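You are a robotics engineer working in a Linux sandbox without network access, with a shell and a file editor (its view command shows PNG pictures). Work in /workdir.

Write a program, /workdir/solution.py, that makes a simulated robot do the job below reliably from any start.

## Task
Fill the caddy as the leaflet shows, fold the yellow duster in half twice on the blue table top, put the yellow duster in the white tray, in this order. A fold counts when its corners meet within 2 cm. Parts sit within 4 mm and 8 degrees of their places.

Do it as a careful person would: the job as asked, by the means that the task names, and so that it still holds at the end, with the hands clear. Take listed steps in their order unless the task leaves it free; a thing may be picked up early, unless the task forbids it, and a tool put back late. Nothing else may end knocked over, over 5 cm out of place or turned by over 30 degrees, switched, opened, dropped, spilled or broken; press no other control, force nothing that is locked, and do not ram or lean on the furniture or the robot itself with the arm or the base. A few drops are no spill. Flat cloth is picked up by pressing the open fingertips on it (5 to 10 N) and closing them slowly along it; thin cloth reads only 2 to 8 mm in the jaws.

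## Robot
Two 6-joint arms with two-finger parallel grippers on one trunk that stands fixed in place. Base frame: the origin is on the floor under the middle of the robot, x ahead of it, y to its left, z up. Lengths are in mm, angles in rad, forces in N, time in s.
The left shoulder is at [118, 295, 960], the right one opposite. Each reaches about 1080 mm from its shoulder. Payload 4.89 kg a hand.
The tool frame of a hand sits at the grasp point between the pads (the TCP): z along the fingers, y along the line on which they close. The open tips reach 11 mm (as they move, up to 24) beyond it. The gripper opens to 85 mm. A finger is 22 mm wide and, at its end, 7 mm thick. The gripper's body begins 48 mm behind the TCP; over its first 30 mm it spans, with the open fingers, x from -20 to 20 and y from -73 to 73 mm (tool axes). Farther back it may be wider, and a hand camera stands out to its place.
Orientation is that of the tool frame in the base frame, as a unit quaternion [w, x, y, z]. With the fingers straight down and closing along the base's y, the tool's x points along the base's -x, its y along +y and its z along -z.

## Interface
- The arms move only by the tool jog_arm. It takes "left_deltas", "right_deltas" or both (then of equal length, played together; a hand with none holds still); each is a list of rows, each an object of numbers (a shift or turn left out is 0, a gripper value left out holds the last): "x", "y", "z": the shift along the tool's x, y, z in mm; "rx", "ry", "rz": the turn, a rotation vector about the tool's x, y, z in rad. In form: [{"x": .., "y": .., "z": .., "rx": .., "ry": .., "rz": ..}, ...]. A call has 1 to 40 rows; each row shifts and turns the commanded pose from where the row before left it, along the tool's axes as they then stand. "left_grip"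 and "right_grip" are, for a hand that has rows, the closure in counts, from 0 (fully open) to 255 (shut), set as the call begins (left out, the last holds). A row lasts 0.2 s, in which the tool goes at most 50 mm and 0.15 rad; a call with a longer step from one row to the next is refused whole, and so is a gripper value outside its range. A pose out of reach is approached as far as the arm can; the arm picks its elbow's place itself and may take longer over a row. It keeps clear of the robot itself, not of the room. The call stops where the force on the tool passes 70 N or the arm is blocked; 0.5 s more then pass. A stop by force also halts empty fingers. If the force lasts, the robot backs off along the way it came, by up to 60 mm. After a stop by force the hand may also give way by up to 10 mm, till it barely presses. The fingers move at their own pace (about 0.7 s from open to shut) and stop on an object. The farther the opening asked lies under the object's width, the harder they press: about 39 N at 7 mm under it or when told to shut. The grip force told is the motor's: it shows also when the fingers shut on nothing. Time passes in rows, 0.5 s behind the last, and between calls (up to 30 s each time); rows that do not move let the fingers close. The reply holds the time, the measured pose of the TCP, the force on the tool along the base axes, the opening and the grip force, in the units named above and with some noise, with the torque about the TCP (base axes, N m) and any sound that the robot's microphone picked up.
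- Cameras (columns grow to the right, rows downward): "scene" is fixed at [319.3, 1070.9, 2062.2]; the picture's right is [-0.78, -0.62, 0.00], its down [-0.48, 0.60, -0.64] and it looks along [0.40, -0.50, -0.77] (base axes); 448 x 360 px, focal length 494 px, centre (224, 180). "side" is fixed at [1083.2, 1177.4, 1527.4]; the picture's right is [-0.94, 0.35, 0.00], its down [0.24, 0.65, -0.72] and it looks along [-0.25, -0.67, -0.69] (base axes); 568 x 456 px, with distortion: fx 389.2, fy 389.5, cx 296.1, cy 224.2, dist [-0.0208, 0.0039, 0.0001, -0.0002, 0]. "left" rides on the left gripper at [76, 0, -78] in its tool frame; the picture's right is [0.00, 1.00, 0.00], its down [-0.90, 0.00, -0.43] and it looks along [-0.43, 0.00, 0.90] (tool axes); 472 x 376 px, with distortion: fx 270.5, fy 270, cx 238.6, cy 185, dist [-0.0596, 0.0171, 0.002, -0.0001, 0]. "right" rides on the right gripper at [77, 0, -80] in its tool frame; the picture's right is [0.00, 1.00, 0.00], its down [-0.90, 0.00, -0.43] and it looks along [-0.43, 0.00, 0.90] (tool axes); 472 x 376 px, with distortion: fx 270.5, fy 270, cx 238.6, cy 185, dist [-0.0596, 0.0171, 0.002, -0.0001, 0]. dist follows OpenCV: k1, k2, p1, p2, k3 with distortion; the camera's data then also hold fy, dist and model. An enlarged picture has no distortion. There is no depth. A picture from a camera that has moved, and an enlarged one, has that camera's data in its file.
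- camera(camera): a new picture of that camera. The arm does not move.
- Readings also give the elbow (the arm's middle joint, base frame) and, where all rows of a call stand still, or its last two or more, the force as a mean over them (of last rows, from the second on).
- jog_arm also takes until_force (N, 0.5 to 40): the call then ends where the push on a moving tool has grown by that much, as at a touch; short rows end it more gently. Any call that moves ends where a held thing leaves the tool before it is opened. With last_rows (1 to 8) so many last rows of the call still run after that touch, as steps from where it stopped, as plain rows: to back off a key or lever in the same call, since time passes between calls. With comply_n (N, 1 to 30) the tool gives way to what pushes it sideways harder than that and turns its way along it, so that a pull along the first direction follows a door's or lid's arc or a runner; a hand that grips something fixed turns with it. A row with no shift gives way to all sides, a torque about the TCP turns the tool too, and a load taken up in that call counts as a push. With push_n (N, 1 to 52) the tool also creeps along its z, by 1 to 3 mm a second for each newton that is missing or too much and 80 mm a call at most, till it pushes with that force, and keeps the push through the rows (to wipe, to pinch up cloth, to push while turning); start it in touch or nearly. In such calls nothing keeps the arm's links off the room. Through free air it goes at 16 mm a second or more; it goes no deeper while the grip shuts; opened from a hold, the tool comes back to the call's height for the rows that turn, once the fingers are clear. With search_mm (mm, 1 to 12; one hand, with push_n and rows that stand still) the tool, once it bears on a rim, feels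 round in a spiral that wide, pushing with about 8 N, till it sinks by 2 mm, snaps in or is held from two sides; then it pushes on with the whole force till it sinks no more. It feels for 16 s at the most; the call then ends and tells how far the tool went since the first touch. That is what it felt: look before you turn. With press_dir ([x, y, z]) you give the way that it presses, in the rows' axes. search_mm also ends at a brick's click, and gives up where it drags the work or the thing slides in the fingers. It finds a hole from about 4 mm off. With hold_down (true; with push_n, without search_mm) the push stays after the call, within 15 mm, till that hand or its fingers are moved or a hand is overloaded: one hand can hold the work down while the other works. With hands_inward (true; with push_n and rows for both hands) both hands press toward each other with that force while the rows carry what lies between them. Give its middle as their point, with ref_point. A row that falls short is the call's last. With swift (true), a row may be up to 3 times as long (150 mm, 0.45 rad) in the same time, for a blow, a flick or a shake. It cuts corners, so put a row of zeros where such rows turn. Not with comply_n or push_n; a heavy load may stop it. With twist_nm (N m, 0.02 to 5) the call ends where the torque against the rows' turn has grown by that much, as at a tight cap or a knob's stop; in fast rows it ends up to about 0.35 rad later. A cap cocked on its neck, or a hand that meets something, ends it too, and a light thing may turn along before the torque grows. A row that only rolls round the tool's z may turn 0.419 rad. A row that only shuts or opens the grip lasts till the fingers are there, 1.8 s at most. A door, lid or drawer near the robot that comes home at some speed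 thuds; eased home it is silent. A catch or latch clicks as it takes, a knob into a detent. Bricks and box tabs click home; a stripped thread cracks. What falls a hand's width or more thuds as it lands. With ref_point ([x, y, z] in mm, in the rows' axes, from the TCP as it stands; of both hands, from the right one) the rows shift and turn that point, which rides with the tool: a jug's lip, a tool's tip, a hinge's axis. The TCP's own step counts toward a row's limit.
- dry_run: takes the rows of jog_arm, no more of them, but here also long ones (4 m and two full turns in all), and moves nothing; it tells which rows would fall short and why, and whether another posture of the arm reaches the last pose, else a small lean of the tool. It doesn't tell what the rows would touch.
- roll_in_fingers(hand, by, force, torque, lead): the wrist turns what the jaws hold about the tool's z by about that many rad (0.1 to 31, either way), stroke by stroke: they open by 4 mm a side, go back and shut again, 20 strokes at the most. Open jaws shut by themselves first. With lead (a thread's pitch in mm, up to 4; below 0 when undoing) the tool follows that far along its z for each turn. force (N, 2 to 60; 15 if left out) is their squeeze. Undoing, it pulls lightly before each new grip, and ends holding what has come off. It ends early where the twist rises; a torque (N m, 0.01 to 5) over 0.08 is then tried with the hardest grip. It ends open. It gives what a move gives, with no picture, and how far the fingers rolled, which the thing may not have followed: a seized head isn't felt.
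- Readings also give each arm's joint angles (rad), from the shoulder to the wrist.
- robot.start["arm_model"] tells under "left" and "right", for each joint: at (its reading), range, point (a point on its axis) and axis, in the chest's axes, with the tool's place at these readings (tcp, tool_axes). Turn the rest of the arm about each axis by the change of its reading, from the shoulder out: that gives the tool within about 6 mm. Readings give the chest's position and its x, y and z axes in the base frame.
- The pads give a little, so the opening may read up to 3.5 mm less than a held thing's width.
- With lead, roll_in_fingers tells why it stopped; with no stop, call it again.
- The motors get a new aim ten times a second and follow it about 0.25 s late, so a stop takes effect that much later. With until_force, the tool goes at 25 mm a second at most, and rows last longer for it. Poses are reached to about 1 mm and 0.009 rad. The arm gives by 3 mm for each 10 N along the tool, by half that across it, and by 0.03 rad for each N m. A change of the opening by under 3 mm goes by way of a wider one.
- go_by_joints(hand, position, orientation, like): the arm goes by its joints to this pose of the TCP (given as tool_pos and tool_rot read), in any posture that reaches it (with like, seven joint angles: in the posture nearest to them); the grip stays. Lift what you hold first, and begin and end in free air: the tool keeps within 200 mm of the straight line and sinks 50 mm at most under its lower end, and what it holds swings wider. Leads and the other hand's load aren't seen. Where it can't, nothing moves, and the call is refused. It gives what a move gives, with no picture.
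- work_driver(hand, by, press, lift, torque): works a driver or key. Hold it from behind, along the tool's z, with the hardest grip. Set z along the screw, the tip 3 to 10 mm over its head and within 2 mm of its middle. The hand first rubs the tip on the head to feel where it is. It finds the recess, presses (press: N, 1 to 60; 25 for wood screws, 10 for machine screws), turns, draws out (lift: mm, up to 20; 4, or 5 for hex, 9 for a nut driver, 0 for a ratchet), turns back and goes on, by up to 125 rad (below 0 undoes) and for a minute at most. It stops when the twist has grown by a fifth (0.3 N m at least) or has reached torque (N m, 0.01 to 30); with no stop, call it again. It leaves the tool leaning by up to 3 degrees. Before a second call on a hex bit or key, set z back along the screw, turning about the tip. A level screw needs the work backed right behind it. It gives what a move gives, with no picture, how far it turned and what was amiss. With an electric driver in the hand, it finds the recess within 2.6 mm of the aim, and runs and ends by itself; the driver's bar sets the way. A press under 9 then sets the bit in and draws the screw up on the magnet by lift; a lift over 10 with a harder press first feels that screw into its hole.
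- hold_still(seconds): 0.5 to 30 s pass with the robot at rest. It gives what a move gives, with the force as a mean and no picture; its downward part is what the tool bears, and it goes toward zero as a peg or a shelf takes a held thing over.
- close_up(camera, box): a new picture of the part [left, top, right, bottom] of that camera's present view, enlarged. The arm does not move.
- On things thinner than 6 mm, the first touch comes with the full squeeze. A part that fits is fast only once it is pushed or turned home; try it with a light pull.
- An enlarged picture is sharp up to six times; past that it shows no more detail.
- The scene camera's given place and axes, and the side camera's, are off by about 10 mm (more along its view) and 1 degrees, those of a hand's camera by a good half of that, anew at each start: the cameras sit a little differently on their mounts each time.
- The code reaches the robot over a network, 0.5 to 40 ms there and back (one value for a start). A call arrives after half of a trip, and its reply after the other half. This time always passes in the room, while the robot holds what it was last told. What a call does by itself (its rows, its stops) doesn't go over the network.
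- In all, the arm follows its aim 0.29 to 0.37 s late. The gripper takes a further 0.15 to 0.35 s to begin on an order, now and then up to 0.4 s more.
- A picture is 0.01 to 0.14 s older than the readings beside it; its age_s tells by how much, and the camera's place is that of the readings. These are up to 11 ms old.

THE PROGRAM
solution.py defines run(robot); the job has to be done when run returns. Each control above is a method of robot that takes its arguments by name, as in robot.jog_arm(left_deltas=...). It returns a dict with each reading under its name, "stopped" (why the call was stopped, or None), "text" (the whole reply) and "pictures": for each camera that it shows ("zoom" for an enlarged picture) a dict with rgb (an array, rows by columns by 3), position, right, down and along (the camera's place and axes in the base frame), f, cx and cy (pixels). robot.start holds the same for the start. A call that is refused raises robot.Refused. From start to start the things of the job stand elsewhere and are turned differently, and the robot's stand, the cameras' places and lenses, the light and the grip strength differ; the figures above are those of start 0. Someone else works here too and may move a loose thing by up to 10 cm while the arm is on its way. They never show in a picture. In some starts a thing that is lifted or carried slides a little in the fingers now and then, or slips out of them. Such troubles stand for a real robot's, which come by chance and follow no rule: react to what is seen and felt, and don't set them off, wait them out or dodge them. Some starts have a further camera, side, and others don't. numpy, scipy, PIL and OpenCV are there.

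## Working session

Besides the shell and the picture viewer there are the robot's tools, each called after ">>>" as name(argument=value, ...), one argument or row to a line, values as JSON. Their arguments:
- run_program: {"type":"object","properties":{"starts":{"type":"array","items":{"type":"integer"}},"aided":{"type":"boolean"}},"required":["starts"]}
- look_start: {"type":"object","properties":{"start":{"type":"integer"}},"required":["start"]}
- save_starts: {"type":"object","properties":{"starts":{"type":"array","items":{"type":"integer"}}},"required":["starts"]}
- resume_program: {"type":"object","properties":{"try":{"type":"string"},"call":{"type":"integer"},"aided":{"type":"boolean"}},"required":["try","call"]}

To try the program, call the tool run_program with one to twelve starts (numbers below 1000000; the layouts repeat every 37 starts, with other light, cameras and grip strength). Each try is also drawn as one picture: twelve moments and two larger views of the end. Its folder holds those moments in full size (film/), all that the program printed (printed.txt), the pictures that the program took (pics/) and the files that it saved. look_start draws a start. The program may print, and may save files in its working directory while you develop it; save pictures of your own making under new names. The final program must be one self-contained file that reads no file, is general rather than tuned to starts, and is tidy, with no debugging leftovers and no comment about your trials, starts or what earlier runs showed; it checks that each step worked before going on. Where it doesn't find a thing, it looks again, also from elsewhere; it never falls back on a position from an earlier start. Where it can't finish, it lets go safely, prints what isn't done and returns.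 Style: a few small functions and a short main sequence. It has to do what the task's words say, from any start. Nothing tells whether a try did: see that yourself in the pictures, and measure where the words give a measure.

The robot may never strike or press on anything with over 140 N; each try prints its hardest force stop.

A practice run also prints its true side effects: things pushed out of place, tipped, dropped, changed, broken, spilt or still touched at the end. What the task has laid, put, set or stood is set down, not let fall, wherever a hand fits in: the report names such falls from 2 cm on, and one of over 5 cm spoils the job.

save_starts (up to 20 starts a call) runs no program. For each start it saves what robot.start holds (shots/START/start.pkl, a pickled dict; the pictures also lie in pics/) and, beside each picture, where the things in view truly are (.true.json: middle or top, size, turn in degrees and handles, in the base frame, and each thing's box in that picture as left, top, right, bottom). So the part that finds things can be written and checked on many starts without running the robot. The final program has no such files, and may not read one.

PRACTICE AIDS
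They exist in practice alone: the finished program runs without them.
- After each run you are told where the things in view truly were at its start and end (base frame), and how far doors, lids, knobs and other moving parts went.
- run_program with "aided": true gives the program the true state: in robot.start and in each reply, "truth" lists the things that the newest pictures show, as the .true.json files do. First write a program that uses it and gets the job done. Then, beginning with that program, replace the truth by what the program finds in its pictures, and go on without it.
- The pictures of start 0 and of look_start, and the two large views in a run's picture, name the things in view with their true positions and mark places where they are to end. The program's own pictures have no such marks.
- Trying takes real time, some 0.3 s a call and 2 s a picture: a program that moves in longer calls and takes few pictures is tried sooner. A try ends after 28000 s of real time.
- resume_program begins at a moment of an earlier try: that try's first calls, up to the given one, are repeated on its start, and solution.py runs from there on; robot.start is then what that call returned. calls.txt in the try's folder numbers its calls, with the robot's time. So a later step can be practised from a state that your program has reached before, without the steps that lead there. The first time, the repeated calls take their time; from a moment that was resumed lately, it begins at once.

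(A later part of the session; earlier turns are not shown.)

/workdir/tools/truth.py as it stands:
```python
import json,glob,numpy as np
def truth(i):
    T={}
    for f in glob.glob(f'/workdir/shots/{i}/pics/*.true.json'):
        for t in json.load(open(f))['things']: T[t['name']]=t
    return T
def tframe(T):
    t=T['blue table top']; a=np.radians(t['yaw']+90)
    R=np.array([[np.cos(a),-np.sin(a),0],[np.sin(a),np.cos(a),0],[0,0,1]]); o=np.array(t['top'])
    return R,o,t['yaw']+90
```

```bash
cd /workdir; cat src/10_geom.py src/20_arm.py; sed -n 1,141p src/70_plan.py | grep -n "^def\|^class\|^    def"; grep -n "def slide" -A22 old/v032/*.py | cut -d- -f3- | head -40; cat tools/plan_test.py
```

```text
"""Fill the track care caddy, fold the yellow duster twice and lay it in the white tray.

Lengths are in mm. A pose is a 4 x 4 matrix; most helpers also take stacks of poses.
"""
import copy
from itertools import permutations
from types import SimpleNamespace

import cv2
import numpy as np
from scipy import linalg, ndimage
from scipy.spatial import cKDTree
from scipy.spatial.transform import Rotation

X, Y, Z = np.eye(3)


class Trouble(Exception):
    """A step did not work out."""


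# ---------------------------------------------------------------- geometry

def norm(v):
    return np.linalg.norm(v, axis=-1)


def unit(v):
    return np.asarray(v, float) / np.maximum(norm(v), 1e-9)[..., None]


def dot(a, b):
    return np.sum(a * b, axis=-1)


def pose(shift=(0, 0, 0), turn=(0, 0, 0)):
    """The pose with this position and this rotation vector."""
    shift, turn = np.broadcast_arrays(np.asarray(shift, float), np.asarray(turn, float))
    T = np.zeros(shift.shape[:-1] + (4, 4))
    T[..., :3, :3] = Rotation.from_rotvec(turn.reshape(-1, 3).copy()).as_matrix().reshape(shift.shape + (3,))
    T[..., :3, 3], T[..., 3, 3] = shift, 1
    return T


def frame(origin, x, z):
    """The pose at origin with this z axis, and its x axis as near to x as can be."""
    origin, x, z = np.broadcast_arrays(origin, x, unit(z))
    y = unit(np.cross(z, x))
    T = pose(origin)
    T[..., :3, :3] = np.stack([np.cross(y, z), y, z], axis=-1)
    return T


def at(T):
    return T[..., :3, 3]


def axis(T, k):
    return T[..., :3, k]


def carry(T, points):
    """Points (n x 3) given in T, expressed in T's parent frame."""
    return np.asarray(points, float) @ np.swapaxes(T[..., :3, :3], -1, -2) + at(T)[..., None, :]


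def local(T, points):
    """Points given in T's parent frame, expressed in T."""
    return (points - at(T)) @ T[:3, :3]


def shifted(T, by):
    return pose(by) @ T


def step_between(A, B):
    """Shift and rotation vector that take pose A to pose B, in A's axes."""
    D = np.linalg.inv(A) @ B
    return np.r_[at(D), Rotation.from_matrix(D[:3, :3]).as_rotvec()]


def heading(angle):
    return np.stack([np.cos(angle), np.sin(angle), 0 * angle], axis=-1)


def bearing(v):
    return np.arctan2(v[..., 1], v[..., 0])


def level(v):
    return unit(v * [1, 1, 0])


def grid(*ranges):
    """All combinations of the ranges' values, one per row."""
    return np.stack(np.meshgrid(*ranges, indexing="ij"), axis=-1).reshape(-1, len(ranges)).astype(float)


# ---------------------------------------------------------------- arms

UPPER_ARM, FOREARM, WRIST_OFFSET, WRIST_LINK, TOOL_LENGTH = 425, 392, 134, 100, 242
REACH = 803
MOST_ROLL = 2.95
FULLY_OPEN = 85


def finger_tip(opening):
    """How far the fingers reach beyond the TCP."""
    return 24 - 13 * (opening / FULLY_OPEN) ** 2.7


def finger_points(opening):
    """Points on the skin of the two fingers and their links (2 x n x 3), in the tool frame."""
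    tip, pad = finger_tip(opening), opening / 2
    cuts = np.array([(tip, pad, pad + 7, 11), (tip - 7, pad, pad + 13, 11), (tip - 37, pad, pad + 17, 11),
                     (tip - 47, 0.8 * pad + 2, pad + 31, 19), (-48, 0, 52 + 0.5 * pad, 20), (-90, 0, 63 + 0.2 * pad, 20)])
    cuts = np.concatenate([np.linspace(a, b, n) for a, b, n in zip(cuts, cuts[1:], (2, 5, 3, 4, 4))])
    across, along = np.array([(a, b) for a, b in grid([-1, -0.5, 0, 0.5, 1], [0, 0.33, 0.67, 1]) if abs(a) == 1 or b % 1 == 0]).T
    z, inner, outer, half = cuts.T[..., None]
    finger = np.stack(np.broadcast_arrays(half * across, inner + along * (outer - inner), z), axis=-1).reshape(-1, 3)
    return np.array([finger, finger * [1, -1, 1]])


HAND_BODY = np.concatenate([
    grid(np.linspace(66, 98, 3), [-14, 0, 14], [-118, -100, -80]),
    grid([-54, -36, 40], [-17, 0, 17], [-124, -103, -82]),
    [np.r_[40 * heading(a)[:2], z] for a, z in grid(np.arange(12) * np.pi / 6, np.arange(-230, -90, 19))]])


class Arm:
    """One arm: its latest readings, its kinematics and its hand camera."""

    def __init__(self, robot, name, readings):
        self.robot, self.name, self.readings = robot, name, readings
        self.side = 1 if name == "left" else -1
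        self.shoulder = np.array(robot.start["arm_model"][name]["point"][0]) + robot.start["chest position"]
        self.lens = lens = robot.start["pictures"][name]
        self.camera_in_tool = np.linalg.inv(self.pose) @ frame(lens["position"], lens["right"], lens["along"])
        self.mount_error, self.balance = np.eye(4), None

    @property
    def pose(self):
        return pose(self.readings[self.name + "_tool_pos"],
                    Rotation.from_quat(np.roll(self.readings[self.name + "_tool_rot"], -1)).as_rotvec())

    @property
    def opening(self):
        return self.readings[self.name + "_grip_width"]

    @property
    def holds(self):
        return self.readings[self.name + "_gripper_force"] > 10 and self.opening > 0.3

    @property
    def force(self):
        return np.array(self.readings[self.name + "_ft_force"])

    def wrist(self, tcp, z):
        """Normal of the arm's plane, direction of the last wrist link, and that link's inner end."""
        centre = tcp - TOOL_LENGTH * z - self.shoulder
        swing = bearing(centre) + self.side * np.arcsin(np.minimum(1, WRIST_OFFSET / norm(centre[..., :2])))
        normal = heading(swing + np.pi / 2)
        link = unit(np.cross(z, normal))
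        return normal, link, centre - WRIST_LINK * link + self.side * WRIST_OFFSET * normal

    def roll(self, T):
        _, link, _ = self.wrist(at(T), axis(T, 2))
        return np.arctan2(dot(axis(T, 2), np.cross(link, axis(T, 0))), -dot(link, axis(T, 0)))

    def rolled(self, tcp, z, roll):
        """The tool pose with this position, finger direction and angle of the last joint."""
        _, link, _ = self.wrist(tcp, z)
        return frame(tcp, np.sin(roll)[..., None] * np.cross(z, link) - np.cos(roll)[..., None] * link, z)

    def reaches(self, T):
        normal, _, inner = self.wrist(at(T), axis(T, 2))
        outward = dot(inner, np.cross(normal, Z))
        return (norm(inner) < REACH) & (outward > 120) & (np.abs(self.roll(T)) < MOST_ROLL)

    def links(self, T):
        """Centres of balls of about 50 mm radius that fill the wrist and the forearm."""
        normal, link, inner = self.wrist(at(T), axis(T, 2))
        span = np.minimum(norm(inner), UPPER_ARM + FOREARM - 1)[..., None]
        ahead = (UPPER_ARM ** 2 - FOREARM ** 2 + span ** 2) / (2 * span)
        elbow = ahead * unit(inner) + np.sqrt(UPPER_ARM ** 2 - ahead ** 2) * np.cross(unit(inner), normal)
        joint = inner - self.side * WRIST_OFFSET * normal
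        balls = [joint + s * link for s in (0, 50, 100)] + [inner + self.side * s * normal for s in (-80, -35, 15)]
        balls += [inner + t * (elbow - inner) for t in np.linspace(0.12, 1, 8)]
        return np.stack(balls, axis=-2) + self.shoulder

    def between(self, A, B, count):
        """Poses from A to B on a straight line, with the last joint turning evenly within its range."""
        t = np.arange(1, count + 1) / count
        blend = lambda a, b: a + np.multiply.outer(t, b - a)
        return self.rolled(blend(at(A), at(B)), unit(blend(axis(A, 2), axis(B, 2))), blend(self.roll(A), self.roll(B)))

    def rows_needed(self, A, B, speed):
        turns = Rotation.from_matrix(np.r_[[A], self.between(A, B, 20)][:, :3, :3])
        fastest = 20 * (turns[:-1].inv() * turns[1:]).magnitude().max()
        return int(max(norm(at(B) - at(A)) / (0.2 * speed), fastest / 0.135)) + 1

    def within_reach(self, T):
        """The pose, drawn toward the shoulder as far as it takes to reach it."""
        poses = shifted(T, np.outer(np.arange(0, 200, 5), level(self.shoulder - at(T))))
        return poses[np.argmax(self.reaches(poses))]

    def go(self, *path, **options):
        return move({self: path}, **options)

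    def settle_at(self, T, **options):
        """Go to T and trim away what is left of the error."""
        for _ in range(3):
            self.go(T, **options)
            error = step_between(self.pose, T)
            if norm(error[:3]) < 0.6 and norm(error[3:]) < 0.007:
                break

    def grip(self, opening, **options):
        jog({self: [np.zeros(6)] * options.pop("rows", 1)}, opening=opening, **options)


def as_deltas(rows, first=0):
    """Up to 40 rows of each arm, in the form that the robot takes."""
    return {arm.name + "_deltas": [dict(zip(("x", "y", "z", "rx", "ry", "rz"), map(float, step)))
                                   for step in steps[first:first + 40]] for arm, steps in rows.items()}


def jog(rows, opening=None, **options):
    """Play rows of steps on one or both arms. True if the call ended at a touch that was asked for."""
    first = next(iter(rows))
    for start in range(0, len(rows[first]), 40):
        grips = {arm.name + "_grip": int(np.clip(255 - 3 * opening, 0, 255)) for arm in rows} if opening is not None else {}
        try:
            first.readings.update(first.robot.jog_arm(**as_deltas(rows, start), **(grips if start == 0 else {}), **options))
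        except first.robot.Refused as refusal:
            raise Trouble(f"a move was refused: {refusal}")
        stop = first.readings["stopped"]
        if stop and "as much as was asked" not in stop and ("search_mm" not in options or "left the tool" in stop):
            raise Trouble(f"a move {stop}")
        if stop:
            return True
    return False


def rows_along(paths, speed=None):
    """Rows that take one or both arms through equally many poses in step: at this speed, or else three to a pose."""
    trail = {arm: [arm.pose] for arm in paths}
    for goals in zip(*paths.values()):
        count = max(arm.rows_needed(trail[arm][-1], goal, speed) for arm, goal in zip(paths, goals)) if speed else 3
        for arm, goal in zip(paths, goals):
            trail[arm] += list(arm.between(trail[arm][-1], goal, count))
    return {arm: [step_between(A, B) for A, B in zip(poses, poses[1:])] for arm, poses in trail.items()}


def move(paths, speed=200, **options):
    rows = rows_along(paths, speed)
    if "until_force" not in options:
        rows = {arm: r + [np.zeros(6)] for arm, r in rows.items()}
    touched = jog(rows, **options)
    if not touched and any(norm(at(arm.pose) - at(path[-1])) > 20 for arm, path in paths.items()):
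        raise Trouble("a move fell short")
    return touched


def can_move(paths):
    """Whether the robot's own dry run finds the paths free."""
    robot = next(iter(paths)).robot
    try:
        return "fall short" not in robot.dry_run(**as_deltas(rows_along(paths)))["text"]
    except robot.Refused:
        return False
11:class Skyline:
14:    def __init__(self, room, parts):
27:    def add(self, shape, T):
32:    def top(self, points, margin):
40:    def gap(self, points, margin):
43:    def hand_gap(self, arm, poses, opening, margin):
49:def travel(arm, sky, goal, load=None, opening=None, speed=200, low=False):
62:def symmetries(shape):
68:def grasps(shape):
88:def posture_costs(arm, sky, poses, width):
99:def berth_costs(arm, sky, poses, costs, width):
109:def plan_transfer(arm, room, part, goal):
134:def free_spots(room, parts, near):
old/v032/90_duster.py:61:def slide(arm, room, sky, first, last):
    """Press on the duster in the bay, and slide it in from one x to another."""
    way = [grips(room, carry(room.bay, [(x, 0, 0)]), axis(room.bay, 1)) for x in (first, last)]
    paths, _ = easiest(sky, [(0, [arm], way)])
    touch_down(paths, sky, FULLY_OPEN)
    arm.go(shifted(paths[arm][1], at(arm.pose) - at(paths[arm][0])), speed=60, push_n=5)
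    let_loose([arm], FULLY_OPEN)


def spread_out(arms, room, sky, duster, folded):
    """Get the duster one step nearer to lying flat. One that was folded amiss is taken by its top layer."""
    as_sheet = folded or duster.share > 0.36
    choices = sheet_choices(arms, room, duster, 55 if folded else 38) if as_sheet else tent_choices(arms, room, duster)
    try:
        paths, way = easiest(sky, list(choices))
    except Trouble:
        return fetch(arms[0], room, sky, duster, duster.bluntness)
    pinch(paths, sky, 40)
    follow(paths, 1, 3, speed=150)
    draw_out(paths, 3)
    follow(paths, 4, speed=120)
    let_loose(arms, 40)
    end = local(room.bay, way[-1, 0, :3])[0]
import sys,time; sys.path.insert(0,'/workdir/tools')
from data import *
from truth import truth
S=build(['/workdir/dev.py','/workdir/lab0.py']); use(S,globals())
import builtins; print=builtins.print
for name in ('pinch','follow','let_loose','draw_out','park','touch_down'): setattr(S,name,lambda *a,**k:None)
S.Arm.go=lambda *a,**k:None; S.can_move=lambda p:True
last={}
e0=S.easiest
def easiest(sky,ch):
    t=time.time(); p,w=e0(sky,ch); last['w']=w; last['p']=p
    last['txt']=last.get('txt','')+' | %s %s>%s %s'%(''.join(a.name[0] for a in p),tf(w[0]),tf(w[-1]),[int(np.degrees(np.arccos(-q[:,2,2].clip(-1,1))).max()) for q in p.values()])
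    return p,w
S.easiest=easiest
def poly(P):
    P=carry(room.table,np.c_[np.array(P,float)[:,:2],np.full(len(P),2)])
    if cv2.contourArea(np.float32(P[:,:2]),True)<0: P=P[::-1]
    return Duster(ndimage.gaussian_filter1d(np.concatenate([spaced(a,b,1.1) for a,b in zip(P,np.roll(P,-1,0))]),1,axis=0,mode='wrap'))
H=[(-226,34),(-200,28),(-160,26),(-140,10),(-100,20),(-78,22),(-70,10),(-66,-70),(-78,-80),(-70,-97),(-115,-100),(-180,-135),(-200,-133),(-265,-100),(-268,-85),(-260,-65),(-225,-15),(-236,-10)]
for lay in map(int,sys.argv[1:]) if sys.argv[1:] else range(37):
    st=pickle.load(open(f'shots/{lay}/start.pkl','rb')); T=truth(lay)
    if 'white tray inside' not in T: print(lay,'no tray'); continue
    rd=dict(st); arms=[Arm(types.SimpleNamespace(start=st),n,rd) for n in ('left','right')]
    t=T['blue table top']; room=Room(facing_away(pose(t['top'],np.radians(t['yaw']+90)*Z)))
    room.board,room.caddy=room.table@pose((-110,270,9)),room.table@pose((-32,270,31))
    t=T['white tray inside']; room.tray=pose(np.add(t['top'],18*Z),np.radians(t['yaw'])*Z); own=room.chart.own
    room.clutter=(outside(own-(175,360,0),(95,150))<0)|(norm(own-(175,-30,0))<100)|(own[...,0]>305)
    arms=sorted(arms,key=lambda a:norm(a.shoulder-at(room.table)))
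    tf=lambda p:str(local(room.table,np.asarray(p)[...,:3])[...,:2].round().astype(int).tolist()).replace(' ','').replace('],[',' ').replace('[[','').replace(']]','')
    for p in PARTS: p.pose=hole_of(room.caddy,p)
    room.bay=find_bay(room); sky=Skyline(room,PARTS); y=local(room.table,at(room.bay))[1]; t0=time.time(); last['txt']=''
    def tr(f,*a):
        try: f(*a); return True
        except Trouble as e: last['txt']+=' | FAIL '+f.__name__
    s=arms[0].side; inl=lambda L,P:local(room.table,carry(L,np.c_[np.array(P,float),np.zeros(len(P))]))
    tr(spread_out,arms,room,sky,poly(H))
    tr(spread_out,arms,room,sky,poly(inl(diagonal(room,s),[(240,0),(-120,60),(-190,0),(-120,-60)])))
    tr(spread_out,arms,room,sky,poly(inl(diagonal(room,-s),[(8,225),(8,-225),(-220,0)])))
    tr(fold,arms,room,sky,poly([(-278,y-164),(50,y-164),(50,y+164),(-278,y+164)])); x=local(room.table,last['w'][-1][0,:3])[0]
    print(lay,arms[0].name[0],'y%d'%y,'%.0fs'%(time.time()-t0),last['txt'])
```

```bash
cd /workdir; cat tools/outl.py; sed -n 1,60p src/70_plan.py; sed -n 84,100p old/v032/90_duster.py
```

```text
import sys,time; sys.path.insert(0,'/workdir/tools')
from replay import *
from truth import truth
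S=build(); use(S,globals())
def get(name,k):
    d='/workdir/runs/'+name.replace('_','_start'); R=records(d); lay=int(name.split('_')[1])%37
    k=max(j for j in range(min(k+1,len(R))) if R[j][2].get('pictures'))
    rd={}
    for n,kw,r in R[:k+1]: rd.update({a:b for a,b in r.items() if a!='pictures'})
    T=truth(lay); t=T['blue table top']; tab=facing_away(pose(t['top'],np.radians(t['yaw']+90)*Z))
    st=pickle.load(open(f'/workdir/shots/{lay}/start.pkl','rb')); r0=dict(st)
    arms=sorted([Arm(types.SimpleNamespace(start=st),n,r0) for n in ('left','right')],key=lambda a:norm(a.shoulder-at(tab))); r0.update(rd)
    tr=[t for n,kw,r in R[:k+1] for t in r.get('truth') or [] if t['name']=='yellow duster'][-1]
    return View(list(decode(R[k][2])['pictures'].values())[0],arms[0]),tab,np.array(tr['own_corners'],float)
ims=[];L=[]
for a in sys.argv[1:]:
    n,k=a.split(':'); v,tab,C=get(n,int(k))
    chart=Chart(shifted(tab,2*Z),TABLE_HALF+10,1); share,seen=chart.share([v],duster_pixels); patch=next(blobs(share>0.5))
    cells=max(cv2.findContours(np.uint8(patch),cv2.RETR_EXTERNAL,cv2.CHAIN_APPROX_NONE)[0],key=len)[:,0]
    D=Duster(ndimage.gaussian_filter1d(chart.points[cells[:,1],cells[:,0]],1,axis=0,mode='wrap'))
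    im=bgr(v)
    for p in v.project(D.outline): im[int(round(p[1]))%im.shape[0],int(round(p[0]))%im.shape[1]]=(255,0,0)
    for p,b in zip(v.project(D.tips),D.bluntness): cv2.circle(im,tuple(p.round().astype(int).tolist()),5,(0,0,255),1); cv2.putText(im,'%.1f'%b,tuple((p+6).astype(int).tolist()),0,0.4,(255,255,255))
    cv2.polylines(im,[v.project(D.corners).round().astype(np.int32)],True,(0,255,0))
    for p in v.project(C): cv2.drawMarker(im,tuple(p.round().astype(int).tolist()),(255,0,255),0,7)
    print(a,'share %.2f'%D.share,D.size.round(),D.sides.round(),'rag %.0f'%D.ragged,[t for t in range(3) if D.lies_folded(t)],"tri" if D.triangle() else "",'true',norm(C-np.roll(C,1,0)).round())
    ims.append(im);L.append(a)
mosaic(ims,4,'/workdir/view/a.png',0.9,L)


# ---------------------------------------------------------------- keeping clear, and choosing a grasp

HOVER, WALL_HEIGHT = 70, 2000

# Room beside the part for each finger, room to keep round the fingers, and the cost of making do with that
BERTHS = ((8, 6, 0), (5.5, 3.5, 1.5), (13, 3.5, 2), (4, 2, 4))


class Skyline:
    """How high the table is built up at each spot, with these parts on it."""

    def __init__(self, room, parts):
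        self.chart, self.base, self.grown = room.fine, at(room.table)[2], {}
        behind = np.maximum.accumulate(room.clutter)
        piles = [np.minimum(2.5 * room.chart.cell * depth + foot * (depth > 0), top)
                 for depth, foot, top in ((np.cumsum(behind, axis=0), 20, 290), (depth_in(room.duster), 5, 65))]
        points = self.chart.points
        rim = TRAY_HEIGHT * (np.abs(outside(local(room.tray, points), TRAY_HALF) + 3) < 4)
        self.heights = np.float32(np.max([room.chart.read(np.maximum(*piles), points), room.ground(points) - self.base, rim], axis=0))
        self.heights[self.chart.own[..., 0] > TABLE_HALF[0]] = WALL_HEIGHT
        for part in parts:
            if part.pose is not None:
                self.add(part.shape, part.pose)

    def add(self, shape, T):
        points = carry(T, np.r_[shape.skin, shape.edge_table[0]])
        cells = np.round(local(self.chart.pose, points)[:, :2] / self.chart.cell + self.chart.count).astype(int)
        np.maximum.at(self.heights, tuple(np.clip(cells, 0, 2 * self.chart.count).T), points[:, 2] - self.base)

    def top(self, points, margin):
        """The height of the highest thing within the margin round each point."""
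        if margin not in self.grown:
            size = 2 * round(margin / self.chart.cell) + 1
            kind = cv2.MORPH_ELLIPSE if margin < 20 else cv2.MORPH_RECT
            self.grown[margin] = cv2.dilate(self.heights, cv2.getStructuringElement(kind, (size, size)))
        return self.base + self.chart.read(self.grown[margin], points)

    def gap(self, points, margin):
        return np.min(points[..., 2] - self.top(points, margin), axis=-1)

    def hand_gap(self, arm, poses, opening, margin):
        """For each pose, how far the arm could sink before it touches something."""
        return np.min([self.gap(carry(poses, finger_points(opening).reshape(-1, 3)), margin),
                       self.gap(carry(poses, HAND_BODY), 14) - 6, self.gap(arm.links(poses), 50) - 55], axis=0)


def travel(arm, sky, goal, load=None, opening=None, speed=200, low=False):
    """Go up as far as is needed to pass over everything, then across, then down to the goal."""
    start = arm.pose
    lowest = max(0 if low else at(start)[2], at(goal)[2], 0 if load is not None else sky.base + 135)
    for height in lowest + np.arange(0, 300, 12):
        up, over = (arm.within_reach(shifted(T, (height - at(T)[2]) * Z)) for T in (start, goal))
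        path = np.r_[[up], arm.between(up, over, 40)]
        gap = sky.hand_gap(arm, path, max(arm.opening, opening or 0), 12).min()
        if gap > 12 and (load is None or sky.gap(carry(path, load), 12).min() > 12):
            return arm.go(up, over, goal, speed=speed, opening=opening)
    raise Trouble("there is no free way")

    if as_sheet and end < DUSTER - 20:
        park(arms[1])
        slide(arms[0], room, sky, end - 25, DUSTER - 30)


def fold(arms, room, sky, duster):
    """Lift the duster by the line on which it is to be folded, and draw it, hanging in half, onto the table."""
    choices = []
    for corners in (np.roll(duster.corners, k, axis=0) for k in range(4)):
        a, b = corners[:2].mean(axis=0), corners[2:].mean(axis=0)
        across = (norm(corners[0] - corners[1]) + norm(corners[2] - corners[3])) / 2
        start = grips(room, np.array([a, b]) + np.outer((INSET, -INSET), unit(b - a)), np.cross(Z, b - a))
        for end in (180, 160, 150, 142) if across > 0.8 * DUSTER else ():
            way = laying(start, norm(b - a) - 2 * INSET - 3, room.bay, arms[0].side, over_the_edge(DUSTER / 2 - 15, end))
            choices.append((abs(across - DUSTER) / 5 - end / 40, arms, way))
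    paths, _ = easiest(sky, choices)
    pinch(paths, sky, 70, 1 if duster.share > 0.7 else 3)
```

```bash
cd /workdir; python3 tools/outl.py 034_15:52 034_3:51 034_7:52 034_10:52 034_14:58 034_19:59 034_25:59 034_31:59 034_34:59 034_31:134 034_14:134 034_31:158
```

```text
034_15:52 share 0.24 [169. 218.] [127. 146. 199. 246.] rag 56 []  true [128.  84. 175.  94.]
034_3:51 share 0.25 [173. 223.] [131. 145. 206. 255.] rag 61 []  true [128.  84. 175.  94.]
034_7:52 share 0.25 [173. 224.] [132. 146. 204. 254.] rag 58 []  true [128.  84. 175.  94.]
034_10:52 share 0.24 [169. 218.] [127. 145. 200. 248.] rag 58 []  true [128.  84. 175.  94.]
034_14:58 share 0.26 [175. 225.] [133. 147. 206. 256.] rag 59 []  true [128.  84. 175.  94.]
034_19:59 share 0.24 [170. 219.] [129. 146. 200. 248.] rag 57 []  true [130.  83. 173.  91.]
034_25:59 share 0.24 [167. 216.] [126. 142. 198. 245.] rag 57 []  true [128.  84. 175.  94.]
034_31:59 share 0.25 [171. 221.] [122. 163. 198. 242.] rag 61 []  true [144.  88. 174.  92.]
034_34:59 share 0.24 [169. 218.] [128. 143. 199. 247.] rag 57 []  true [128.  84. 175.  94.]
034_31:134 share 0.35 [170. 360.] [360. 170. 360. 170.] rag 94 []  true [248. 184. 193. 188.]
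034_14:134 share 0.40 [170. 358.] [400. 140. 232. 227.] rag 61 []  true [210. 147. 108. 219.]
034_31:158 share 0.53 [324. 327.] [327. 324. 327. 324.] rag 214 [] tri true [296. 249. 291. 328.]
```

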